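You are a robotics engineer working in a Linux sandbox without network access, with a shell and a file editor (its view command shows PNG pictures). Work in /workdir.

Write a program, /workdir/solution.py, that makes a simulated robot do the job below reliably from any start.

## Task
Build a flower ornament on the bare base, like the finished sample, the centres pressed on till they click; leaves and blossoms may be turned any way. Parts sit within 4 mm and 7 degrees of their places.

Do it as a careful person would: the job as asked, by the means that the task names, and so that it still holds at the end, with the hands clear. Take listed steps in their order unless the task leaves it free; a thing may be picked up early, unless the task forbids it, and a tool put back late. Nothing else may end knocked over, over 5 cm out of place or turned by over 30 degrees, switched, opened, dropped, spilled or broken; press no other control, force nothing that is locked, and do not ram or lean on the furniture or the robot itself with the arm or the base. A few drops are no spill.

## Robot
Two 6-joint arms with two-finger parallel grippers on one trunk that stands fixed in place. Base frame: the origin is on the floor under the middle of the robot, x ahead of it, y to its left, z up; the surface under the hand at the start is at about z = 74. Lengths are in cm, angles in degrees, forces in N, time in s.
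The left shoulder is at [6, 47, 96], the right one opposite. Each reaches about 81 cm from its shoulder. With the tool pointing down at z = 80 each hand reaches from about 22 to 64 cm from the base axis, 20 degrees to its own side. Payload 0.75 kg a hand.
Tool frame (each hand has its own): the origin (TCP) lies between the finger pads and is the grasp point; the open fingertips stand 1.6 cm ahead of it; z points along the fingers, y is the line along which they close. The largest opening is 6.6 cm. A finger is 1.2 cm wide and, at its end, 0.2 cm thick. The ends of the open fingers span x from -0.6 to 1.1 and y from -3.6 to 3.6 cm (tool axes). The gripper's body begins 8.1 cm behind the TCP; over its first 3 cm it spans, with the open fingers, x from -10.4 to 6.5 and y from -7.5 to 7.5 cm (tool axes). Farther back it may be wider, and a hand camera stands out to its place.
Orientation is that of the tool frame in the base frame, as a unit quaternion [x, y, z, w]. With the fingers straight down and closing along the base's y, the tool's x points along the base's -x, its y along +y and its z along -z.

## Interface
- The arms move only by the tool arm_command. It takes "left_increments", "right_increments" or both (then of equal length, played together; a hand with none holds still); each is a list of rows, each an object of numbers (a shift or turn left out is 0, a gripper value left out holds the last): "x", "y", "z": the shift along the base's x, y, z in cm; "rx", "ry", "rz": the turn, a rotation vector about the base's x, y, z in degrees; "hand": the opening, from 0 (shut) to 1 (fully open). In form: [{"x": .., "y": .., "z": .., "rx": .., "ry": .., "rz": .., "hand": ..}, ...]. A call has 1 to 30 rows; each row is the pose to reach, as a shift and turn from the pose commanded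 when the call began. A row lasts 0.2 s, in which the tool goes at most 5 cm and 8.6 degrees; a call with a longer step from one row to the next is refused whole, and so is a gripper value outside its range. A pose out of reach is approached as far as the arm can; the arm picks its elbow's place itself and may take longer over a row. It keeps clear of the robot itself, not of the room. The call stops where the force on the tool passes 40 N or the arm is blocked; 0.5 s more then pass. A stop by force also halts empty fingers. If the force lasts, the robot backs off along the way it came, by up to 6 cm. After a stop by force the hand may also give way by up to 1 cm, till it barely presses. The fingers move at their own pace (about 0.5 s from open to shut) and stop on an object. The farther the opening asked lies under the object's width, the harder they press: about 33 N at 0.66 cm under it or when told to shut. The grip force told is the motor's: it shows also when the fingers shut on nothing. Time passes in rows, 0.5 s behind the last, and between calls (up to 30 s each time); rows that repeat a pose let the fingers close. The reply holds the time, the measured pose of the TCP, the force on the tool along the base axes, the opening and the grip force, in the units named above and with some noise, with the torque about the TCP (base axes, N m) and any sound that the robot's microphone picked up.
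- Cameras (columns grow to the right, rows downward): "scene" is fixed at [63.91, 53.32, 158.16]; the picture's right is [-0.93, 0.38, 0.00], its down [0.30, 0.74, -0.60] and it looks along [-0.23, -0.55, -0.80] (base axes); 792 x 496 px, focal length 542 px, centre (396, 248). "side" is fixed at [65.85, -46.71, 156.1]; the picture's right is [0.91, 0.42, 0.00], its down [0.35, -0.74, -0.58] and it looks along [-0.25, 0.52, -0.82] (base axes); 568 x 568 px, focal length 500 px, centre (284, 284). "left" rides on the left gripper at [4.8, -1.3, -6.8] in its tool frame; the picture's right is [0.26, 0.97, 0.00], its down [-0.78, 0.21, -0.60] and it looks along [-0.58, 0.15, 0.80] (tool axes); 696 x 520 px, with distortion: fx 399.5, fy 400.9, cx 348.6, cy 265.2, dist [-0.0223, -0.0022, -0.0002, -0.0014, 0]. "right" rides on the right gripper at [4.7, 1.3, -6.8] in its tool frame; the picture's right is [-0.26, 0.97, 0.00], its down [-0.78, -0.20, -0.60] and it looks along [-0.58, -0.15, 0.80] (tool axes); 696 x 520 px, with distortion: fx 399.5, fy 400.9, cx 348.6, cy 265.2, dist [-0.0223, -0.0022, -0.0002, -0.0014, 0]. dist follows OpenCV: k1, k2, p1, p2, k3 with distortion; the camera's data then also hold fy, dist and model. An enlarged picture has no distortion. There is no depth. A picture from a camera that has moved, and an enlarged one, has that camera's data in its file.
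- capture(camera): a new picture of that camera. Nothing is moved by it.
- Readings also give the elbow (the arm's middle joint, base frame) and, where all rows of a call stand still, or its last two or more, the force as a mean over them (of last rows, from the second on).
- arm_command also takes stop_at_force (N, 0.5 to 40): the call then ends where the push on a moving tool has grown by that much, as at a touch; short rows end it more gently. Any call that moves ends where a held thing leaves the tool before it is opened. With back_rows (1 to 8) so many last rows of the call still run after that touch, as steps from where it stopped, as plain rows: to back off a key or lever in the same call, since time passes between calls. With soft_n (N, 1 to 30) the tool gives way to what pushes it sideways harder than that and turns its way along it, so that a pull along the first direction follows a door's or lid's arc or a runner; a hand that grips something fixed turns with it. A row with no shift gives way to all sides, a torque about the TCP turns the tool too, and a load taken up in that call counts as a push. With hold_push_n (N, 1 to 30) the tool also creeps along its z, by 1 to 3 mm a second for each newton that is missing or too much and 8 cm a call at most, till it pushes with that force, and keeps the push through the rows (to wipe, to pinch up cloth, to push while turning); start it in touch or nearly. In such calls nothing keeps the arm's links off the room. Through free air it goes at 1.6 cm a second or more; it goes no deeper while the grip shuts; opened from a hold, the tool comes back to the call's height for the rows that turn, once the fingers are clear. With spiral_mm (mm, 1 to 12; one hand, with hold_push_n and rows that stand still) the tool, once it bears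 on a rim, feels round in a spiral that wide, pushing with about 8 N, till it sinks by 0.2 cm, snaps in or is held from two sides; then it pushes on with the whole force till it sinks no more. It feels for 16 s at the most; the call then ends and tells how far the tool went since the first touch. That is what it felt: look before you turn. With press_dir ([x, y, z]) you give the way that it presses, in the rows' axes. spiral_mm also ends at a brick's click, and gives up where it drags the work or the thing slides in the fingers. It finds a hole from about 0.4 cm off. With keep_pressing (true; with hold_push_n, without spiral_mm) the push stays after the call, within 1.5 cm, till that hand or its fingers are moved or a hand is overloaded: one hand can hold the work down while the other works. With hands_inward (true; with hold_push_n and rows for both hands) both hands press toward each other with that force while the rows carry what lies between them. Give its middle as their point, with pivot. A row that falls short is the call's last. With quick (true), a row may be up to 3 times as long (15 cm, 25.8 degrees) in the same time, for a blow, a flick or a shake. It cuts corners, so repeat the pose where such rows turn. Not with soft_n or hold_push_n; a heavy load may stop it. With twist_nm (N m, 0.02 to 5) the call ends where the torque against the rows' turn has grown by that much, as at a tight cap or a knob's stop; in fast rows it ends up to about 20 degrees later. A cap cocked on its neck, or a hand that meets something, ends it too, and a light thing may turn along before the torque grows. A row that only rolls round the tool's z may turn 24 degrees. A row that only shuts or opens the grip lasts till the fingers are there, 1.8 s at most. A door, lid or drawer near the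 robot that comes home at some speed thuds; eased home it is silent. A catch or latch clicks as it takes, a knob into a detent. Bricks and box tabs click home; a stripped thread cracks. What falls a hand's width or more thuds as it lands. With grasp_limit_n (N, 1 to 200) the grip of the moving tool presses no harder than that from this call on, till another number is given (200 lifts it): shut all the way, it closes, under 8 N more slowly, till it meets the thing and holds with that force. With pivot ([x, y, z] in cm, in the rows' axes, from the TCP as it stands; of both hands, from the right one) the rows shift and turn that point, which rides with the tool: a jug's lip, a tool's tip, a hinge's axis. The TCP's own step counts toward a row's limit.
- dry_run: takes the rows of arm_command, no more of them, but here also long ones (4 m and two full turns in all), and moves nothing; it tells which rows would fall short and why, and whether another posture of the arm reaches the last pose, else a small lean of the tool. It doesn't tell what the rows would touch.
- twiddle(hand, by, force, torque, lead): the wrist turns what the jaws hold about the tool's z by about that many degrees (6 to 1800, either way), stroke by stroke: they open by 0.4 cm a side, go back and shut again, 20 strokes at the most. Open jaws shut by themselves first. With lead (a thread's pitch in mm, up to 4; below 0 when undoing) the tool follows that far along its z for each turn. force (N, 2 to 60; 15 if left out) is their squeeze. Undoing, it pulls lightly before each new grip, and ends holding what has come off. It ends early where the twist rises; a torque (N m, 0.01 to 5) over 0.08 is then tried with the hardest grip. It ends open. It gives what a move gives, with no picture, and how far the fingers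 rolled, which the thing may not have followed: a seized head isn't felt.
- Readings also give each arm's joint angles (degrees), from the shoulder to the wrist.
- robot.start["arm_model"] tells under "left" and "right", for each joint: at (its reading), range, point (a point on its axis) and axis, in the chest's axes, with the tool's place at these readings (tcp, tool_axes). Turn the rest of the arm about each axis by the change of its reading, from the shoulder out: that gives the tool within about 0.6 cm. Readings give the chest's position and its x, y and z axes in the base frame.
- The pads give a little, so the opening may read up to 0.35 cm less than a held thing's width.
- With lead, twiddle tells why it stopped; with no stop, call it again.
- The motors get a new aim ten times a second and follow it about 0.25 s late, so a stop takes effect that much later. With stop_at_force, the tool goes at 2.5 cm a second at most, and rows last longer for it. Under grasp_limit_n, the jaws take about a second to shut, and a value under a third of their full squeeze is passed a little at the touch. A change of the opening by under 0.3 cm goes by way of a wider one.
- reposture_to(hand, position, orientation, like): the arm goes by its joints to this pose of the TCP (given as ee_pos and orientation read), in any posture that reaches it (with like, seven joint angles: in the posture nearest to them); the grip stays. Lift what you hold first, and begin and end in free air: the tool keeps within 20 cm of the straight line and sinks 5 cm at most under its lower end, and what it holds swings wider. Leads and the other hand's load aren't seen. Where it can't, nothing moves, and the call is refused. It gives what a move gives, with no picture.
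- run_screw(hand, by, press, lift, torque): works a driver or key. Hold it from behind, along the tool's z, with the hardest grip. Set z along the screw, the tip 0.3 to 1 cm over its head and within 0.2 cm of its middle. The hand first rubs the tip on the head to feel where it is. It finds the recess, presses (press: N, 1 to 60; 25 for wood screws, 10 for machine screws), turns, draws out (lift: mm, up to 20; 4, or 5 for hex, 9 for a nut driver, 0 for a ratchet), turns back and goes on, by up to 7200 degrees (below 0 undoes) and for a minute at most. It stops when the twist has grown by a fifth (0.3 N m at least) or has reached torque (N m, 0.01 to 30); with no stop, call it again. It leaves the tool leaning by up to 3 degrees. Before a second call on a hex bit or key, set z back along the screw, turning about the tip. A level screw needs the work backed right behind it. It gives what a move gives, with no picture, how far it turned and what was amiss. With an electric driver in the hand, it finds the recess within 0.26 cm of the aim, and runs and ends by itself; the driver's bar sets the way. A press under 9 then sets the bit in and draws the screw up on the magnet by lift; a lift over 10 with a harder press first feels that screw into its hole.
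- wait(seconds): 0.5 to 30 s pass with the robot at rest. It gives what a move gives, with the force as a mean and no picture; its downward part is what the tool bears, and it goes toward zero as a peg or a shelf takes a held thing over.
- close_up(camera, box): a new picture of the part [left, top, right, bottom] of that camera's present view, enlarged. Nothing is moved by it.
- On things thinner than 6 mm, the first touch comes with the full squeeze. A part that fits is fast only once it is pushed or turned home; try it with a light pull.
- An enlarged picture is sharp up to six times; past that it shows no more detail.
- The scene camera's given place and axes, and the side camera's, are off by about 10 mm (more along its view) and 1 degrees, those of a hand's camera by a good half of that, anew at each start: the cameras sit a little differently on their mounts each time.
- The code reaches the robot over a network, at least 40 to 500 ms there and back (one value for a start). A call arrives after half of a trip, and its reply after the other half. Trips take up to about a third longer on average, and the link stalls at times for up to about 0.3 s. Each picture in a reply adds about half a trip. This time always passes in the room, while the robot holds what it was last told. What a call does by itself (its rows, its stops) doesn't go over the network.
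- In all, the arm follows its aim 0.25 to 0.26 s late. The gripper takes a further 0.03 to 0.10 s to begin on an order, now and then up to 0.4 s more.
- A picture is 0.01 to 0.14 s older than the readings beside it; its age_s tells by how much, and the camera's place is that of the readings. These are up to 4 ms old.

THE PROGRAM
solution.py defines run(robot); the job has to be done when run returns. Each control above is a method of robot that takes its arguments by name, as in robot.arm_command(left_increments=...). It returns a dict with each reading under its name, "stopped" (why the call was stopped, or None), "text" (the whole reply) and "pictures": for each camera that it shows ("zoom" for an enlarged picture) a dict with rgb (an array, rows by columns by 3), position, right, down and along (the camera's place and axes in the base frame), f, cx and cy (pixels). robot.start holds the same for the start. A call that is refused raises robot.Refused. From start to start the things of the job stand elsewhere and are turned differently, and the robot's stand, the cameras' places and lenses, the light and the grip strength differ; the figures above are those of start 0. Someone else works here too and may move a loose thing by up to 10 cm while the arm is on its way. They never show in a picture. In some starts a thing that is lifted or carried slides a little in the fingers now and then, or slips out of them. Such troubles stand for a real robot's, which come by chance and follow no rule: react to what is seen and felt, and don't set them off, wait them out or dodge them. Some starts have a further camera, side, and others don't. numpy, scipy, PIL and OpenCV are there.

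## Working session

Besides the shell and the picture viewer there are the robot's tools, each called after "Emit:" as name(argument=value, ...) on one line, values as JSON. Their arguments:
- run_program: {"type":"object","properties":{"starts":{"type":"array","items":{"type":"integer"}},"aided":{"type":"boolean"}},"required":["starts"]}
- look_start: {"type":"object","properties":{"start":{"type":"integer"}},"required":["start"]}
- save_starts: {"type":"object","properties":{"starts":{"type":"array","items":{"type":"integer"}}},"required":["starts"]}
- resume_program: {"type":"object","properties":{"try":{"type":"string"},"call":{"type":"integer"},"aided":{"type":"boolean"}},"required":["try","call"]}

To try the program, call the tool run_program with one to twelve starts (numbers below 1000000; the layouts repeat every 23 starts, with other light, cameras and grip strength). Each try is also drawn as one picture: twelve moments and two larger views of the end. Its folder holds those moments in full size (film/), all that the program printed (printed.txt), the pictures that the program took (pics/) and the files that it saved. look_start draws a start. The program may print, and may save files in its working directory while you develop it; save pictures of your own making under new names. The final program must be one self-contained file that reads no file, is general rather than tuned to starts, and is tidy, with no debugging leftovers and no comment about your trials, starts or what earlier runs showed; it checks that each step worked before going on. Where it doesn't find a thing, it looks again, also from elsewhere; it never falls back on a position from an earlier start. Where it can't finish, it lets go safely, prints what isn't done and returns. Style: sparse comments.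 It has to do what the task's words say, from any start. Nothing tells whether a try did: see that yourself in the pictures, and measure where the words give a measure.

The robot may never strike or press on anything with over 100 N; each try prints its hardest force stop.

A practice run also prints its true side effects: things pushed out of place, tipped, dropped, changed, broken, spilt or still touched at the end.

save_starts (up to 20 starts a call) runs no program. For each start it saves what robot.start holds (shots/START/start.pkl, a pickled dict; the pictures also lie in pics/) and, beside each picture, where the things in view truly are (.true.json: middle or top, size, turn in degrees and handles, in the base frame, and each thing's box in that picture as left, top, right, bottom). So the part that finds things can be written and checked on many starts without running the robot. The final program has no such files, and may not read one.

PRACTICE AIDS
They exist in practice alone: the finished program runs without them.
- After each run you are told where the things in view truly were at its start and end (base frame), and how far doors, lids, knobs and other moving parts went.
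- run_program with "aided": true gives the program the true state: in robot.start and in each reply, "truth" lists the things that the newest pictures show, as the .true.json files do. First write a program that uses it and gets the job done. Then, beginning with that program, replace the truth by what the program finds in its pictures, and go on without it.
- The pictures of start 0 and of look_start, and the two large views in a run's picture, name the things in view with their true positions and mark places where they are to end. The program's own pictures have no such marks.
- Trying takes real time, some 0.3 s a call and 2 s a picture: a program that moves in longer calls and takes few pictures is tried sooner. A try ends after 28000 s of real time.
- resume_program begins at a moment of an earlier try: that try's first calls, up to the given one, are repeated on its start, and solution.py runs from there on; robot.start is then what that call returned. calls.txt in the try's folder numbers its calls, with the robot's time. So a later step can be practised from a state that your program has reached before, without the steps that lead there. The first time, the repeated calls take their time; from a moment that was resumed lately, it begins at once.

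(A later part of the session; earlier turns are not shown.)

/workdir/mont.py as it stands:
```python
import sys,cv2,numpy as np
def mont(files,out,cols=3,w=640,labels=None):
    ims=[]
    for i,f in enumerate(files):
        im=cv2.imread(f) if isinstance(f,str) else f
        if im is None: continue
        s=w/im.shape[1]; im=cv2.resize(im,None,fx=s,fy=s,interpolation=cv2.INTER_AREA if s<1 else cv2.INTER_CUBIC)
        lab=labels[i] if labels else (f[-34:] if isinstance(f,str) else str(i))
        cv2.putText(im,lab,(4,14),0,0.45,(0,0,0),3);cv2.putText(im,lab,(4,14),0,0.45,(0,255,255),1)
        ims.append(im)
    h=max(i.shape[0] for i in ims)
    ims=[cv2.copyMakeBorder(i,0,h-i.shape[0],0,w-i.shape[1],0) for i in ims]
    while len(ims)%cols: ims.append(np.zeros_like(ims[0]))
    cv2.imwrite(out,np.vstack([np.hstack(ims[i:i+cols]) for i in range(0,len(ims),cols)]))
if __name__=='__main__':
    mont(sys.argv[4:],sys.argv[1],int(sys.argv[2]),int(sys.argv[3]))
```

Emit:
run_program(starts=[0,10,12], aided=true)

```text
start 0: the program ran to its end; ended at 283 s after 202 calls; force stops 0; side effects: none; picture: runs/007_start0/film.png
truly, at the start (base frame, cm): bare clay base middle [51.3, -0.5, 76.2], turned -90.0 degrees; short stem middle [35.4, 20.7, 80.7], turned -100.0 degrees; clay leaf pair middle [64.7, 17.5, 74.5], turned 99.0 degrees; pink clay blossom middle [46.0, 29.6, 74.5], turned 67.0 degrees; tallest stem middle [46.0, 18.9, 82.7], turned -100.0 degrees; clay leaf pair middle [39.9, 6.6, 74.5], turned 2.0 degrees; blue clay blossom middle [38.6, -0.5, 74.5], turned -58.0 degrees; shortest stem middle [40.7, 19.8, 79.7], turned -100.0 degrees; clay leaf pair middle [54.1, -22.3, 74.5], turned 11.0 degrees; white clay blossom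 middle [39.4, -16.5, 74.5], turned 169.0 degrees; tall stem middle [51.3, 17.9, 81.7], turned -100.0 degrees; clay leaf pair middle [62.6, 10.1, 74.5], turned 6.0 degrees; purple clay blossom middle [28.2, -21.2, 74.5], turned -94.0 degrees; red heart bead middle [64.3, -22.2, 74.6], turned -102.0 degrees; orange heart bead middle [29.3, 4.9, 74.6], turned -147.0 degrees; flower centre middle [27.9, 15.7, 74.7], turned 5.0 degrees
truly, at the end (base frame, cm): bare clay base middle [51.3, -0.5, 76.2], turned -90.0 degrees; short stem middle [35.4, 20.7, 80.7], turned -100.0 degrees; clay leaf pair middle [64.7, 17.5, 74.5], turned 99.0 degrees; pink clay blossom middle [46.0, 29.6, 74.5], turned 67.0 degrees; tallest stem middle [46.0, 18.9, 82.7], turned -100.0 degrees; clay leaf pair middle [39.9, 6.6, 74.5], turned 2.0 degrees; blue clay blossom middle [38.6, -0.5, 74.5], turned -58.0 degrees; shortest stem middle [40.7, 19.8, 79.7], turned -100.0 degrees; clay leaf pair middle [54.1, -22.3, 74.5], turned 11.0 degrees; white clay blossom middle [39.4, -16.5, 74.5], turned 169.0 degrees; tall stem middle [51.3, 17.9, 81.7], turned -100.0 degrees; clay leaf pair middle [62.6, 10.1, 74.5], turned 6.0 degrees; purple clay blossom middle [28.2, -21.2, 74.5], turned -94.0 degrees; red heart bead middle [64.3, -22.2, 74.6], turned -102.0 degrees; orange heart bead middle [29.3, 4.9, 74.6], turned -147.0 degrees; flower centre middle [27.9, 15.7, 74.7], turned 5.0 degrees

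start 10: the program ran to its end; ended at 270 s after 207 calls; force stops 0; side effects: none; picture: runs/007_start10/film.png
truly, at the start (base frame, cm): bare clay base middle [47.6, 5.0, 76.2], turned -90.0 degrees; short stem middle [29.7, 24.2, 80.7], turned -90.0 degrees; clay leaf pair middle [62.3, 20.9, 74.5], turned 152.0 degrees; pink clay blossom middle [21.9, 10.6, 74.5], turned -164.0 degrees; tallest stem middle [40.5, 24.2, 82.7], turned -90.0 degrees; clay leaf pair middle [32.5, 9.2, 74.5], turned -62.0 degrees; blue clay blossom middle [34.8, -2.6, 74.5], turned 167.0 degrees; shortest stem middle [35.1, 24.2, 79.7], turned -90.0 degrees; clay leaf pair middle [61.3, 5.7, 74.5], turned -86.0 degrees; white clay blossom middle [59.8, -10.8, 74.5], turned -115.0 degrees; tall stem middle [45.9, 24.2, 81.7], turned -90.0 degrees; clay leaf pair middle [25.9, -9.3, 74.5], turned 41.0 degrees; purple clay blossom middle [46.6, -15.6, 74.5], turned -32.0 degrees; red heart bead middle [28.3, -19.2, 74.6], turned 172.0 degrees; orange heart bead middle [38.3, -22.4, 74.6], turned 71.0 degrees; flower centre middle [62.3, 32.6, 74.7], turned 11.0 degrees
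truly, at the end (base frame, cm): bare clay base middle [47.6, 5.0, 76.2], turned -90.0 degrees; short stem middle [29.7, 24.2, 80.7], turned -90.0 degrees; clay leaf pair middle [62.3, 20.9, 74.5], turned 152.0 degrees; pink clay blossom middle [21.9, 10.6, 74.5], turned -164.0 degrees; tallest stem middle [40.5, 24.2, 82.7], turned -90.0 degrees; clay leaf pair middle [32.5, 9.2, 74.5], turned -62.0 degrees; blue clay blossom middle [34.8, -2.6, 74.5], turned 167.0 degrees; shortest stem middle [35.1, 24.2, 79.7], turned -90.0 degrees; clay leaf pair middle [61.3, 5.7, 74.5], turned -86.0 degrees; white clay blossom middle [59.8, -10.8, 74.5], turned -115.0 degrees; tall stem middle [45.9, 24.2, 81.7], turned -90.0 degrees; clay leaf pair middle [25.9, -9.3, 74.5], turned 41.0 degrees; purple clay blossom middle [46.6, -15.6, 74.5], turned -32.0 degrees; red heart bead middle [28.3, -19.2, 74.6], turned 172.0 degrees; orange heart bead middle [38.3, -22.4, 74.6], turned 71.0 degrees; flower centre middle [62.3, 32.6, 74.7], turned 11.0 degrees

start 12: the program ran to its end; ended at 289 s after 204 calls; force stops 0; side effects: none; picture: runs/007_start12/film.png
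truly, at the start (base frame, cm): bare clay base middle [45.5, 4.2, 76.2], turned 96.0 degrees; short stem middle [31.2, 24.5, 80.7], turned -79.0 degrees; clay leaf pair middle [54.7, 23.5, 74.5], turned 4.0 degrees; pink clay blossom middle [21.7, 16.3, 74.5], turned -114.0 degrees; tallest stem middle [41.8, 26.5, 82.7], turned -79.0 degrees; clay leaf pair middle [28.4, -8.2, 74.5], turned -90.0 degrees; blue clay blossom middle [20.6, 5.6, 74.5], turned -64.0 degrees; shortest stem middle [36.5, 25.5, 79.7], turned -79.0 degrees; clay leaf pair middle [61.9, -12.6, 74.5], turned 69.0 degrees; white clay blossom middle [53.0, -16.4, 74.5], turned -35.0 degrees; tall stem middle [47.1, 27.6, 81.7], turned -79.0 degrees; clay leaf pair middle [30.4, 1.3, 74.5], turned 116.0 degrees; purple clay blossom middle [32.2, -18.3, 74.5], turned 7.0 degrees; red heart bead middle [52.9, -23.8, 74.6], turned -179.0 degrees; orange heart bead middle [43.4, -18.5, 74.6], turned -49.0 degrees; flower centre middle [53.2, 31.6, 74.7], turned -84.0 degrees
truly, at the end (base frame, cm): bare clay base middle [45.5, 4.2, 76.2], turned 96.0 degrees; short stem middle [31.2, 24.5, 80.7], turned -79.0 degrees; clay leaf pair middle [54.7, 23.5, 74.5], turned 4.0 degrees; pink clay blossom middle [21.7, 16.3, 74.5], turned -114.0 degrees; tallest stem middle [41.8, 26.5, 82.7], turned -79.0 degrees; clay leaf pair middle [28.4, -8.2, 74.5], turned -90.0 degrees; blue clay blossom middle [20.6, 5.6, 74.5], turned -64.0 degrees; shortest stem middle [36.5, 25.5, 79.7], turned -79.0 degrees; clay leaf pair middle [61.9, -12.6, 74.5], turned 69.0 degrees; white clay blossom middle [53.0, -16.4, 74.5], turned -35.0 degrees; tall stem middle [47.1, 27.6, 81.7], turned -79.0 degrees; clay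 leaf pair middle [30.4, 1.3, 74.5], turned 116.0 degrees; purple clay blossom middle [32.2, -18.3, 74.5], turned 7.0 degrees; red heart bead middle [52.9, -23.8, 74.6], turned -179.0 degrees; orange heart bead middle [43.4, -18.5, 74.6], turned -49.0 degrees; flower centre middle [53.2, 31.6, 74.7], turned -84.0 degrees
```

```bash
cd /workdir; ls; ls runs; wc -l src/*.py dev.py; cat src/00_head.py src/10_shapes.py
```

```text
colstat.py
dev.py
devlib.py
explore1.py
explore2.py
explore3.py
explore4.py
lay.py
lay2.py
mont.py
pics
pnp.pkl
runs
shots
solution.py
src
start0
t1.py
t2.py
t3.py
t4.py
t5.py
t6.py
v
002_start1
004_start0
005_start0
006_start0
006_start12
006_start4
006_start9
007_start0
007_start10
007_start12
   88 src/00_head.py
   36 src/10_shapes.py
  298 src/20_vision.py
   53 src/30_arm.py
   58 dev.py
  533 total
"""Builds the clay flower ornament: hearts on the pegs, then stem, leaf, blossom and centre for each flower.

Every part is located by fitting its outline to the pictures. One hand carries it, and both
hand cameras line it up with its place before it is lowered.
"""
import cv2
import numpy as np
from scipy.spatial.transform import Rotation

cv2.setNumThreads(1)

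HANDS = ("left", "right")
UP = np.array([0.0, 0.0, 1.0])
TABLE = 74.0


class Failed(Exception):
    """A step did not work out; the caller may look again and retry."""


# ---------------------------------------------------------------- geometry

def unit(v):
    return np.asarray(v, float) / (np.linalg.norm(v) + 1e-12)


def turn(rotvec):
    return cv2.Rodrigues(np.asarray(rotvec, float))[0]


def rotvec(R):
    return Rotation.from_matrix(R).as_rotvec()


def yawed(degrees):
    return turn([0, 0, np.radians(degrees)])


def pose(p=(0, 0, 0), R=None):
    T = np.eye(4)
    T[:3, 3] = p
    if R is not None:
        T[:3, :3] = R
    return T


def inverse(T):
    return pose(-T[:3, :3].T @ T[:3, 3], T[:3, :3].T)


def apply(T, points):
    return np.asarray(points, float) @ T[:3, :3].T + T[:3, 3]


def shifted(T, d):
    return pose(T[:3, 3] + d, T[:3, :3])


def heading(v):
    return np.degrees(np.arctan2(v[1], v[0]))


def toward(degrees):
    return np.array([np.cos(np.radians(degrees)), np.sin(np.radians(degrees)), 0.0])


def wrap(degrees, period=360.0):
    return (degrees + period / 2) % period - period / 2


def angle_between(a, b):
    return np.degrees(np.arccos(np.clip(unit(a) @ unit(b), -1, 1)))


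def swing(a, b):
    """The shortest rotation that takes direction a to direction b."""
    return turn(unit(np.cross(a, b)) * np.radians(angle_between(a, b)))


def flat(v):
    return float(np.hypot(v[0], v[1]))


def tool_axes(azimuth, tilt):
    """Fingers closing level, leaning by tilt from straight down toward the azimuth."""
    z = toward(azimuth) * np.sin(np.radians(tilt)) - UP * np.cos(np.radians(tilt))
    y = toward(azimuth + 90)
    return np.column_stack([np.cross(y, z), y, z])


# ---------------------------------------------------------------- the kit

class Shape:
    """Convex pieces and hole rims in cm. rough: how far the clay strays from them; grain: search step."""

    def __init__(self, pieces, holes=(), rough=0.03, grain=0.12, in_front=False, lead=0.0):
        self.pieces, self.holes = [np.asarray(p, float) for p in pieces], list(holes)
        self.rough, self.grain, self.in_front, self.lead = rough, grain, in_front, lead
        self.cloud = np.vstack([p[::1 + len(p) // 40] for p in self.pieces])


def ring(radius, z, x=0.0, y=0.0, n=36, phase=0.0):
    a = np.arange(n) * 2 * np.pi / n + phase
    return np.column_stack([x + radius * np.cos(a), y + radius * np.sin(a), np.full(n, z)])


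def lathe(*profile):
    return np.vstack([ring(r, z) for r, z in profile])


def slab(length, width, height):
    a = np.linspace(-0.5, 0.5, 15)
    rim = [(u * length, v * width) for u in a for v in (-0.5, 0.5)] + [(v * length, u * width) for u in a for v in (-0.5, 0.5)]
    return np.array([(x, y, z) for x, y in rim for z in (0, height)])


# hue from, hue to, saturation where it begins to count and where it counts fully
COLOURS = {"clay": (8, 27, 0.28, 0.42), "green": (72, 140, 0.16, 0.28), "pink": (322, 356, 0.12, 0.24),
           "blue": (195, 222, 0.18, 0.32), "purple": (262, 305, 0.12, 0.24), "red": (345, 368, 0.35, 0.52),
           "orange": (20, 38, 0.50, 0.64), "yellow": (36, 60, 0.40, 0.58), "wood": (28, 52, 0.18, 0.32)}

BASE_TOP = 3.0
HOLES = [(-10.5, 2.3), (-3.5, 2.7), (3.5, 2.3), (10.5, 2.7)]
BASE = Shape([slab(28, 10.6, BASE_TOP)], [(ring(0.64, BASE_TOP, x, y), 1) for x, y in HOLES], rough=0.015, grain=0.3)
```

```bash
cd /workdir; cat src/20_vision.py src/30_arm.py
```

```text
# ---------------------------------------------------------------- outline fitting

class Body:
    """A frame with an uncertain pose relative to its parent: sigma in cm and degrees, own axes."""

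    def __init__(self, local, sigma=None, parent=None, shape=None, colour=None):
        self.local, self.prior = np.array(local), np.array(local)
        self.parent, self.shape, self.colour = parent, shape, colour
        self.sigma = None if sigma is None else np.r_[sigma[:3], np.radians(sigma[3:])]
        self.spread = None

    @property
    def T(self):
        return self.local if self.parent is None else self.parent.T @ self.local

    def chain(self):
        return [self] + (self.parent.chain() if self.parent else [])


class View:
    """An undistorted picture, seen from the body of its camera."""

    def __init__(self, picture, camera, gain, blockers=()):
        self.camera, self.blockers = camera, list(blockers)
        self.f, self.centre = picture["f"], np.array([picture["cx"], picture["cy"]], float)
        self.rgb = picture["rgb"].astype(np.float32) * np.float32(gain / 255)
        self.size = np.array(self.rgb.shape[1::-1])
        smooth = cv2.GaussianBlur(self.rgb, (0, 0), 0.8)
        self.hsv = cv2.cvtColor(smooth, cv2.COLOR_RGB2HSV)
        r, g, b = cv2.split(np.sqrt(smooth + 0.02))
        self.feature = cv2.merge([(r + g + b) / 3, 1.3 * (r - g), 0.9 * (g - b)])
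        self.cache = {}

    def project(self, points):
        local = apply(inverse(self.camera.T), points)
        depth = local[..., 2]
        return self.centre + self.f * local[..., :2] / np.maximum(depth, 0.1)[..., None], depth

    def rays(self, uv):
        xy = (np.asarray(uv, float) - self.centre) / self.f
        return np.concatenate([xy, np.ones_like(xy[..., :1])], -1) @ self.camera.T[:3, :3].T

    def on_plane(self, uv, height):
        origin, rays = self.camera.T[:3, 3], self.rays(uv)
        return origin + rays * ((height - origin[2]) / np.minimum(rays[..., 2], -1e-3))[..., None]

    def inside(self, uv, margin=0):
        return np.all((uv >= margin) & (uv <= self.size - 1 - margin), -1)

    def likeness(self, colour):
        """How well each pixel matches a colour, from 0 to 1."""
        if colour not in self.cache:
            h, s, v = cv2.split(self.hsv)
            if colour == "white":
                m = ramp(s, 0.34, 0.22) * ramp(v, 0.25, 0.45)
            elif colour == "black":
                m = ramp(v, 0.42, 0.26) * ramp(s * v, 0.13, 0.07)
            else:
                low, high, dull, vivid = COLOURS[colour]
                off = np.abs(wrap(h - (low + high) / 2)) - (high - low) / 2
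                m = ramp(off, 8, 0) * ramp(s, dull, vivid) * ramp(s * v, 0.02, 0.05)
            self.cache[colour] = m.astype(np.float32)
        return self.cache[colour]

    def edges(self, shrink):
        """Edge strength across eight directions, in a picture made smaller."""
        if shrink not in self.cache:
            small = cv2.resize(self.feature, None, fx=1 / shrink, fy=1 / shrink, interpolation=cv2.INTER_AREA)
            gx, gy = (cv2.Sobel(small, cv2.CV_32F, *d) / 4 for d in ((1, 0), (0, 1)))
            total = np.sqrt((gx * gx + gy * gy).sum(2))
            maps = []
            for a in np.arange(8) * np.pi / 8:
                across = np.linalg.norm(gx * np.float32(np.cos(a)) + gy * np.float32(np.sin(a)), axis=2)
                maps.append(cv2.GaussianBlur((across / (total + 1e-6)) ** 6 * total / (total + 0.05), (0, 0), 0.8))
            self.cache[shrink] = np.array(maps)
        return self.cache[shrink]


def ramp(x, zero, one):
    return np.clip((x - zero) / (one - zero), 0, 1)


def pick_pixels(image, uv):
    uv = uv.astype(np.float32)
    return cv2.remap(image, uv[..., 0], uv[..., 1], cv2.INTER_LINEAR, borderMode=cv2.BORDER_REPLICATE)


class Patch:
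    """The picture of one convex piece of a body."""

    def __init__(self, view, points):
        uv, depth = view.project(points)
        front = depth > 0.8
        self.seen = front.sum() > 2
        if not self.seen:
            return
        uv, depth, points = uv[front], depth[front], points[front]
        order = cv2.convexHull(uv.astype(np.float32), returnPoints=False)[:, 0]
        self.uv, self.depth, self.points = uv[order], depth[order], points[order]
        self.side = np.roll(self.uv, -1, 0) - self.uv
        self.length = np.linalg.norm(self.side, axis=1) + 1e-9
        self.normal = np.column_stack([self.side[:, 1], -self.side[:, 0]]) / self.length[:, None]
        self.offset = (self.normal * self.uv).sum(1)
        self.seen = len(order) > 2 and bool(np.all(self.uv.max(0) > -200) and np.all(self.uv.min(0) < view.size + 200))

    def distance(self, uv):
        return (uv @ self.normal.T - self.offset).max(1)

    def border(self, step):
        ends = np.cumsum(self.length)
        along = np.arange(step / 2, min(ends[-1], 4000 * step), step)
        i = np.searchsorted(ends, along)
        j = (i + 1) % len(ends)
        t = 1 - (ends[i] - along) / self.length[i]
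        w = t / self.depth[j] / (t / self.depth[j] + (1 - t) / self.depth[i])
        points = self.points[i] + w[:, None] * (self.points[j] - self.points[i])
        return points, self.uv[i] + t[:, None] * self.side[i], self.normal[i]


def patches(view, body):
    T = body.T
    return [p for p in (Patch(view, apply(T, piece)) for piece in body.shape.pieces) if p.seen]


def hidden(view, body, uv, depth, margin):
    """Which of these pixels are covered by something nearer than the body."""
    covered = np.zeros(len(uv), bool)
    for other in view.blockers:
        if other is not body:
            for p in patches(view, other):
                covered |= (p.distance(uv) < margin) & (other.shape.in_front | (depth > p.depth.mean() - other.shape.lead))
    return covered


def outline(view, body, step=5.0, margin=4):
    """Visible border samples of a body: points, pixels, outward normals, and whether they rim a hole."""
    own, T = patches(view, body), body.T
    eye = apply(inverse(T), view.camera.T[:3, 3])
    holes = [Patch(view, apply(T, rim)) for rim, up in body.shape.holes if unit(eye - rim.mean(0))[2] * up > 0.12]
    found = [np.zeros((0, 8))]
    for p in own + [h for h in holes if h.seen]:
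        is_hole = p not in own
        points, uv, normal = p.border(step / 2 if is_hole else step)
        keep = view.inside(uv, margin)
        for other in own:
            if other is not p and not is_hole:
                keep &= other.distance(uv + normal) > 0
        found.append(np.column_stack([points, uv, normal, np.full(len(uv), is_hole)])[keep])
    found = np.vstack(found)
    found = found[~hidden(view, body, found[:, 3:5], view.project(found[:, :3])[1], 3)]
    return found[:, :3], found[:, 3:5], found[:, 5:7], found[:, 7] > 0


def seek_edges(view, body, uv, normal, is_hole, reach):
    """The offset along each normal of the edge that best fits the body's colour, and its quality."""
    stride = max(1.0, reach / 12)
    n = int(np.ceil(reach / stride)) + 3
    s = np.arange(-n, n + 1) * stride
    line = uv[:, None] + s[None, :, None] * normal[:, None]
    feature, like = pick_pixels(view.feature, line), pick_pixels(view.likeness(body.colour), line)
    change = feature[:, 2:] - feature[:, :-2]
    strength = np.linalg.norm(change, axis=2)
    g = strength[:, 2:-2]
    inner, outer = (like[:, :-6] + like[:, 1:-5]) / 2, (like[:, 6:] + like[:, 5:-1]) / 2
    if body.colour == "white":
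        fits = (0.25 + 0.75 * inner) * np.where(change[:, 2:-2, 0] < 0, 1.0, 0.6)
    else:
        fits = (0.06 + 0.94 * inner) * (1 - 0.7 * outer)
    fits[is_hole] = ((0.3 + 0.7 * outer) * np.where(change[:, 2:-2, 0] > 0, 1.0, 0.3))[is_hole]
    peak = (g >= strength[:, 1:-3]) & (g >= strength[:, 3:-1]) & view.inside(line[:, 3:-3], 2)
    quality = fits * peak * ramp(g, 0.008, 0.04) * (0.6 + 0.4 * ramp(g, 0.04, 0.25))
    best = np.argmax(quality * np.exp(-0.7 * (s[3:-3] / reach) ** 2), 1)
    row = np.arange(len(uv))
    before, at, after = (strength[row, best + k] for k in (1, 2, 3))
    fraction = np.clip(0.5 * (after - before) / np.maximum(2 * at - before - after, 1e-6), -0.5, 0.5)
    return s[best + 3] + fraction * stride, quality[row, best]


def adjust(matches, steps=3):
    """Moves the free bodies so that matched points land on their edges, within the priors."""
    free = list({id(b): b for m in matches for b in m["body"].chain() + m["view"].camera.chain()
                 if b.sigma is not None}.values())
    where = {id(b): slice(6 * i, 6 * i + 6) for i, b in enumerate(free)}
    for _ in range(steps):
        H, g = np.zeros((6 * len(free),) * 2), np.zeros(6 * len(free))
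        for b in free:
            D, k = inverse(b.prior) @ b.local, where[id(b)]
            J = np.eye(6)
            J[:3, :3] = D[:3, :3]
            J /= b.sigma[:, None]
            H[k, k] += J.T @ J
            g[k] += J.T @ (np.r_[D[:3, 3], rotvec(D[:3, :3])] / b.sigma)
        for m in matches:
            view, points, normal = m["view"], apply(m["body"].T, m["points"]), m["normal"]
            uv, depth = view.project(points)
            error = ((uv - m["target"]) * normal).sum(1)
            slope = np.column_stack([view.f * normal, -((uv - view.centre) * normal).sum(1)])
            slope = slope @ view.camera.T[:3, :3].T / depth[:, None]
            J = np.zeros((len(uv), len(g)))
            for sign, body in ((1, m["body"]), (-1, view.camera)):
                for b in body.chain():
                    if b.sigma is not None:
                        T = b.T
                        J[:, where[id(b)]] += sign * np.hstack([slope @ T[:3, :3], np.cross(points - T[:3, 3], slope) @ T[:3, :3]])
            w = m["weight"] / (1 + (error / m["scale"]) ** 2) ** 2
            H += J.T @ (J * w[:, None])
            g += J.T @ (w * error)
        spread = np.linalg.inv(H)
        step = -spread @ g
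        for b in free:
            k = where[id(b)]
            b.local, b.spread = b.local @ pose(step[k][:3], turn(step[k][3:])), spread[k, k]


def fit(pairs, slack=(0.4, 0.25, 0.15, 0.08, 0.05)):
    """Fits the bodies to their pictures together; slack is how far each pass seeks, in cm."""
    for far in slack:
        matches = []
        for view, body in pairs:
            points, uv, normal, is_hole = outline(view, body)
            if len(uv) < 4:
                continue
            px = view.f / view.project(points)[1]
            rough = np.where(is_hole, 0.012, body.shape.rough)
            reach = float(np.clip(np.median(px) * max(far, 2 * body.shape.rough), 2.5, 60))
            offset, quality = seek_edges(view, body, uv, normal, is_hole, reach)
            noise = np.hypot(0.5, rough * px)
            share = np.minimum(1, np.where(is_hole, 10.0, 5.0) / (0.6 * px))
            matches.append(dict(view=view, body=body, points=apply(inverse(body.T), points), normal=normal,
                                target=uv + offset[:, None] * normal, weight=quality * share / noise ** 2,
                                scale=np.maximum(2.2 * noise, 0.9 * far * px)))
        if matches:
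            adjust(matches)


def agreement(view, body):
    """The share of the visible outline that lies on a fitting edge, and that outline's length in cm."""
    points, uv, normal, is_hole = outline(view, body, 3.0)
    if len(uv) < 6:
        return 0.0, 0.0
    px = view.f / view.project(points)[1]
    near = np.hypot(1.3, 2.2 * body.shape.rough * px)
    offset, quality = seek_edges(view, body, uv, normal, is_hole, max(2.5, 1.5 * float(np.median(near))))
    length = np.where(is_hole, 1.5, 3.0) / px
    return float(np.average((np.abs(offset) < near) * ramp(quality, 0.08, 0.35), weights=length)), float(length.sum())


def silhouette(view, body, shrink=1):
    mask = np.zeros(tuple(np.round(view.size[::-1] / shrink).astype(int)), np.uint8)
    for p in patches(view, body):
        corners = np.clip((p.uv + 0.5) / shrink - 0.5, -3e4, 3e4)
        cv2.fillConvexPoly(mask, np.round(corners * 16).astype(np.int32), 1, shift=4)
    return mask


def scan(view, body, radius, yaws=(0,)):
    """Seeks the body within radius cm of its place, at these turns, and moves it to the best match."""
    start = body.local.copy()
    px = view.f / max(2.0, np.median(view.project(apply(body.T, body.shape.cloud))[1]))
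    shrink = int(np.clip(round(px * body.shape.grain), 1, 12))
    edges = view.edges(shrink)
    height, width = edges.shape[1:]
    like = cv2.resize(view.likeness(body.colour), (width, height), interpolation=cv2.INTER_AREA)
    n = int(min(radius * px / shrink + 2, 90))
    stack = np.pad(np.concatenate([edges, like[None]]), ((0, 0), (n + 4,) * 2, (n + 4,) * 2))
    dy, dx = np.mgrid[-n:n + 1, -n:n + 1]
    penalty = 0.12 * (dx * dx + dy * dy) / n ** 2
    best = (-1.0, None)
    for yaw in yaws:
        body.local = start @ pose(R=yawed(yaw))
        points, uv, normal, is_hole = outline(view, body, 2.0 * shrink, 0)
        if len(uv) < 8:
            continue
        bins = np.round(np.arctan2(normal[:, 1], normal[:, 0]) / (np.pi / 8)).astype(int) % 8
        score = np.zeros(dx.shape, np.float32)
        chosen = np.arange(0, len(uv), 1 + len(uv) // 120)
        for i in chosen:
            at = (uv[i] + 0.5) / shrink - 0.5 + 4
            terms = [(bins[i], 0, 1.0)]
            if not is_hole[i]:
                terms += [(8, -2.0, 0.3)] if body.colour == "white" else [(8, -2.0, 0.7), (8, 2.0, -0.45)]
            for layer, out, weight in terms:
                x, y = np.clip(np.round(at + out * normal[i]).astype(int), 0, (width + 7, height + 7))
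                score += weight * stack[layer, y:y + 2 * n + 1, x:x + 2 * n + 1]
        score = score / len(chosen) - penalty
        k = np.unravel_index(np.argmax(score), score.shape)
        if score[k] > best[0]:
            match = dict(view=view, body=body, points=apply(inverse(body.T), points), normal=normal,
                         target=uv + shrink * np.array([dx[k], dy[k]]), scale=1e4,
                         weight=np.full(len(uv), 30.0 / len(uv) / shrink ** 2))
            best = (float(score[k]), yaw, match)
    body.local = start
    if best[1] is not None:
        body.local, body.prior = start @ pose(R=yawed(best[1])), body.prior @ pose(R=yawed(best[1]))
        adjust([best[2]])
    return best[0]


# ---------------------------------------------------------------- arm kinematics

class Kinematics:
    """Joints in radians: waist, shoulder, elbow, forearm roll, wrist pitch, wrist roll."""

    def __init__(self, model, chest):
        real = [i for i, (low, high) in enumerate(model["range"]) if high > low]
        self.real = real
        self.limits = np.radians(model["range"])[real]
        at, point = np.radians(model["at"])[real], np.array(model["point"])[real] + chest
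        self.side = float(np.sign(model["axis"][0][2]))
        self.shoulder = point[1]
        upper, fore = point[2] - point[1], point[4] - point[2]
        self.upper, self.fore = np.linalg.norm(upper), np.linalg.norm(fore)
        self.hand = np.linalg.norm(np.array(model["tcp"]) + chest - point[4])
        self.kink = np.arctan2(upper @ toward(np.degrees(self.side * at[0])), upper[2]) - at[1]

    def frames(self, q):
        """The tool's pose, and a point on each joint's axis with that axis."""
        R = turn([0, 0, self.side * q[0]])
        pitch = R[:, 1]
        elbow = self.shoulder + self.upper * (R @ [np.sin(q[1] + self.kink), 0, np.cos(q[1] + self.kink)])
        R = R @ turn([0, q[1] + q[2] - np.pi / 2, 0])
        wrist, along = elbow + self.fore * R[:, 0], R[:, 0]
        R = R @ turn([self.side * q[3], 0, 0])
        bend = R[:, 1]
        R = R @ turn([0, q[4], 0]) @ turn([self.side * q[5], 0, 0])
        tool = pose(wrist + self.hand * R[:, 0], np.column_stack([-R[:, 2], R[:, 1], R[:, 0]]))
        points = np.array([self.shoulder, self.shoulder, elbow, wrist, wrist, wrist])
        return tool, points, np.array([self.side * UP, pitch, pitch, self.side * along, bend, self.side * R[:, 0]])

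    def forward(self, q):
        return self.frames(q)[0]

    def jacobian(self, q):
        tool, points, axes = self.frames(q)
        return np.vstack([np.cross(axes, tool[:3, 3] - points).T, axes.T])

    def solve(self, T):
        """Joints for a tool pose, elbow up and wrist bent down; None where it is out of reach."""
        w = T[:3, 3] - self.hand * T[:3, 2] - self.shoulder
        far = np.linalg.norm(w)
        if not 8 < far < self.upper + self.fore - 0.3:
            return None
        lift = np.arccos((self.upper ** 2 + far ** 2 - self.fore ** 2) / (2 * self.upper * far))
        inner = np.arccos((self.upper ** 2 + self.fore ** 2 - far ** 2) / (2 * self.upper * self.fore))
        waist, shoulder = np.arctan2(w[1], w[0]), np.arctan2(flat(w), w[2]) - lift - self.kink
        elbow = np.pi - inner + self.kink
        M = (turn([0, 0, waist]) @ turn([0, shoulder + elbow - np.pi / 2, 0])).T @ np.column_stack([T[:3, 2], T[:3, 1], -T[:3, 0]])
        return np.array([self.side * waist, shoulder, elbow, self.side * np.arctan2(M[1, 0], -M[2, 0]),
                         np.arccos(np.clip(M[0, 0], -1, 1)), self.side * np.arctan2(M[0, 1], M[0, 2])])
```

```bash
cd /workdir; cat dev.py mont.py explore4.py
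```

```text
import glob,json,pickle
exec(''.join(open(f).read() for f in sorted(glob.glob('/workdir/src/*.py'))))
from mont import mont
np.set_printoptions(precision=2,suppress=True,linewidth=170)
def camT(p):
    R=np.column_stack([p['right'],p['down'],p['along']]); u,s,v=np.linalg.svd(R); return pose(p['position'],u@v)
def draw(view,bodies,scale=1,crop=None):
    im=np.clip(view.rgb*255,0,255).astype(np.uint8)[...,::-1].copy()
    if scale!=1: im=cv2.resize(im,None,fx=scale,fy=scale,interpolation=cv2.INTER_CUBIC)
    for b in bodies:
        P,uv,n,h=outline(view,b,4.0)
        for u,k in zip(uv,h): cv2.circle(im,tuple(np.round(((u+.5)*scale-.5)*16).astype(int).tolist()),12,(0,255,255) if k else (255,255,0),-1,cv2.LINE_AA,4)
    return im
def truth(s):
    T={}
    for f in glob.glob(f'/workdir/shots/{s%23}/pics/*.true.json'):
        for t in json.load(open(f))['things']: T[(t['name'],tuple(t['centre']))]=t
    return list(T.values())
def tbase(s):
    t=[t for t in truth(s) if 'base' in t['name']][0]; return pose(t['centre'][:2]+[74],yawed(t['yaw']))
def rectify(view,T,z,ext,res):
    xs=np.arange(-ext[0],ext[0],res); ys=np.arange(ext[1],-ext[1],-res)
    X,Y=np.meshgrid(xs,ys); uv,_=view.project(apply(T,np.stack([X,Y,np.full_like(X,z)],-1)))
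    return pick_pixels(view.rgb,uv),xs,ys
def u8(im): return np.clip(im*255,0,255).astype(np.uint8)[...,::-1].copy()
from scipy.optimize import least_squares
from scipy.sparse import lil_matrix
def calibrate(make,x0,pairs,move='body',rounds=3,slack=(.2,.1,.06),reach=.12,sig=None,verbose=True):
    """shape parameters + one free pose per pair"""
    x0=np.array(x0,float); x=x0.copy(); n=len(x); sig=np.full(n,1.0) if sig is None else np.array(sig,float)
    for r in range(rounds):
        sh=make(x); data=[]
        for v,b in pairs:
            b.shape=sh; fit([(v,b)],slack)
            P,uv,nr,h=outline(v,b,4.0); px=v.f/np.median(v.project(P)[1])
            o,q=seek_edges(v,b,uv,nr,h,max(3,reach*px)); k=q>0.3
            fb=b if move=='body' else v.camera
            data.append(((uv+o[:,None]*nr)[k],h[k],px,fb,fb.local.copy()))
        def res(z):
            sh=make(z[:n]); out=[(z[:n]-x0)/sig*0.02]
            for i,((v,b),(e,h,px,fb,L0)) in enumerate(zip(pairs,data)):
                d=z[n+6*i:n+6*i+6]; fb.local=L0@pose(d[:3],turn(d[3:]/10)); b.shape=sh
                D=np.min([p.distance(e) for p in patches(v,b)],0)
                if h.any():
                    hs=[Patch(v,apply(b.T,rim)) for rim,up in sh.holes if up>0]
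                    D[h]=np.min([p.distance(e[h]) for p in hs if p.seen],0)
                E=inverse(fb.prior)@fb.local
                out+= [D/px, 0.03*np.r_[E[:3,3],rotvec(E[:3,:3])]/fb.sigma]
            return np.concatenate(out)
        m=n+sum(len(d[0])+6 for d in data); S=lil_matrix((m,n+6*len(pairs))); S[:,:n]=1; k=n
        for i,d in enumerate(data): S[k:k+len(d[0])+6,n+6*i:n+6*i+6]=1; k+=len(d[0])+6
        from scipy.optimize._numdiff import approx_derivative,group_columns
        S=S.tocsc(); G=group_columns(S)
        jac=lambda z: approx_derivative(res,z,method='2-point',abs_step=2e-3,sparsity=(S,G)).toarray()
        s=least_squares(res,np.r_[x,np.zeros(6*len(pairs))],jac=jac,loss='cauchy',f_scale=0.03,max_nfev=12)
        e=res(s.x); x=s.x[:n]
        if verbose: print(np.round(x,3).tolist(),'med %.4f rms %.4f'%(np.median(np.abs(e)),np.sqrt(np.mean(np.minimum(e**2,.01)))))
    return x
import sys,cv2,numpy as np
def mont(files,out,cols=3,w=640,labels=None):
    ims=[]
    for i,f in enumerate(files):
        im=cv2.imread(f) if isinstance(f,str) else f
        if im is None: continue
        s=w/im.shape[1]; im=cv2.resize(im,None,fx=s,fy=s,interpolation=cv2.INTER_AREA if s<1 else cv2.INTER_CUBIC)
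        lab=labels[i] if labels else (f[-34:] if isinstance(f,str) else str(i))
        cv2.putText(im,lab,(4,14),0,0.45,(0,0,0),3);cv2.putText(im,lab,(4,14),0,0.45,(0,255,255),1)
        ims.append(im)
    h=max(i.shape[0] for i in ims)
    ims=[cv2.copyMakeBorder(i,0,h-i.shape[0],0,w-i.shape[1],0) for i in ims]
    while len(ims)%cols: ims.append(np.zeros_like(ims[0]))
    cv2.imwrite(out,np.vstack([np.hstack(ims[i:i+cols]) for i in range(0,len(ims),cols)]))
if __name__=='__main__':
    mont(sys.argv[4:],sys.argv[1],int(sys.argv[2]),int(sys.argv[3]))

import pickle
def run(robot):
    S=robot.start; rng=np.random.default_rng(1)
    K={h:Kinematics(S['arm_model'][h],np.array(S['chest position'])) for h in HANDS}
    rd=lambda r,h: pose(r[h+'_ee_pos'],Rotation.from_quat(r[h+'_orientation']).as_matrix())
    cmd={h:rd(S,h) for h in HANDS}; log=[]; pics=[('start',S)]; st={'last':S}
    def play(h,qs,tag,hand=None):
        rows=[]
        for q in qs:
            T=K[h].forward(q); r=dict(zip(('x','y','z','rx','ry','rz'),map(float,np.r_[T[:3,3]-cmd[h][:3,3],np.degrees(rotvec(T[:3,:3]@cmd[h][:3,:3].T))])))
            if hand is not None: r['hand']=hand
            rows.append(r)
        r=robot.arm_command(**{h+'_increments':rows}); cmd[h]=T; st['last']=r
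        log.append(dict(h=h,qs=np.array(qs),tag=tag,r=dict(r)))
    def go(h,T,hand=None,hold=1):
        q0=K[h].solve(cmd[h]); q1=K[h].solve(T)
        if q1 is None or q1[4]<0.2: return False
        n=2
        while n<29:
            Ts=[K[h].forward(q0+(q1-q0)*i/n) for i in range(n+1)]
            if all(np.linalg.norm(a[:3,3]-b[:3,3])<3.5 and np.linalg.norm(rotvec(a[:3,:3]@b[:3,:3].T))<0.125 for a,b in zip(Ts,Ts[1:])): break
            n+=1
        play(h,[q0+(q1-q0)*i/n for i in range(1,n+1)]+[q1]*hold,'go',hand); return True
    def rad(h,p): return heading(np.array(p)-K[h].shoulder)
    def park(h): p=[26,30*-K[h].side,104]; go(h,pose(p,tool_axes(rad(h,p),20)),1)
    def shot(h,tag,box=(0,0,696,520)):
        r=robot.close_up(camera=h,box=[int(b) for b in box]); pics.append((tag,h,r['pictures']['zoom'],dict(st['last']))); return r['pictures']['zoom']
    tr=S['truth']; b=np.array([t for t in tr if 'base' in t['name']][0]['centre'])
    for h in HANDS: park(h)
    for h in HANDS:
        for i in range(10):
            for tries in range(50):
                t=rng.uniform(-5,40); az=rad(h,b)+rng.uniform(-35,35); R=tool_axes(az,t)@yawed(rng.uniform(-15,15))
                el=np.radians(np.clip(90-t-26,28,80)); dist=max(rng.uniform(24,34),(22 if h=='left' else 14)/np.sin(el))
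                p=np.array([b[0],b[1],77])+dist*(UP*np.sin(el)-toward(az)*np.cos(el))-R@[4.8,0,-6.8]
                q=K[h].solve(pose(p,R))
                if q is not None and q[4]>0.35 and abs(q[3])<1.3 and q[2]>0.7 and (h=='right' or p[2]>95): break
            go(h,pose(p,R),[1,.7,.45,1,.2][i%5],3); shot(h,'pose')
        for p,t in (([50,-3*K[h].side,97],35),([34,-14*K[h].side,97],20)):
            go(h,pose(p,tool_axes(rad(h,p),t)),1); q=K[h].solve(cmd[h]); q0=q.copy()
            if h=='left' and t==20: continue
            for i in range(36):
                s=rng.choice([-1,1],6)
                if i%4==0: q=q0+np.radians(s*rng.uniform(1.5,2.2,6)); play(h,[(q+K[h].solve(cmd[h]))/2,q],'big')
                elif i%4==1: q=q+np.radians(s*rng.uniform(0.1,1.5,6)); play(h,[q],'one')
                elif i%4==2: play(h,[q]*3,'wait')
                else:
                    a=q+np.radians(s*1.5); q=q+np.radians(s*1.0); play(h,[a]*int(rng.integers(1,5))+[q],'back')
        park(h)
    for t in tr:
        P=np.array(t['centre']); h='left' if P[1]>0 else 'right'
        if 'base' in t['name'] or 'stem' in t['name'] or np.linalg.norm((P-K[h].shoulder)[:2])>56: continue
        near=min(np.linalg.norm((P-u['centre'])[:2]) for u in tr if 'stem' in u['name'])
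        for tilt,z in ((-15,94 if near<16 else 84),(22,79)):
            if z<90 and near<(16 if tilt<0 else 25): continue
            az=rad(h,P); R=tool_axes(az,tilt); el=np.radians(min(90-tilt-22,90)); hz=z+6.8*np.cos(np.radians(tilt))-4.8*np.sin(np.radians(tilt))-75
            p=np.array([P[0],P[1],75])+hz*(UP-toward(az)/np.tan(el))-R@[4.8,0,-6.8]
            if K[h].solve(pose(p,R)) is None or p[0]<22 or not go(h,pose([p[0],p[1],97],R)): continue
            go(h,pose(p,R),hold=3); c=shot(h,'wide')
            d=P-c['position']; u=np.array([c['cx'],c['cy']])+c['f']*np.array([d@c['right'],d@c['down']])/(d@c['along']); s=c['f']*(max(t['size'])/2+1.8)/(d@c['along'])
            try: shot(h,(t['name'],t['centre'],t['yaw']),[max(0,u[0]-s),max(0,u[1]-s),min(696,u[0]+s),min(520,u[1]+s)])
            except robot.Refused as e: pass
            go(h,pose([p[0],p[1],97],R))
        park(h)
    pickle.dump((log,pics),open('log.pkl','wb'))
```

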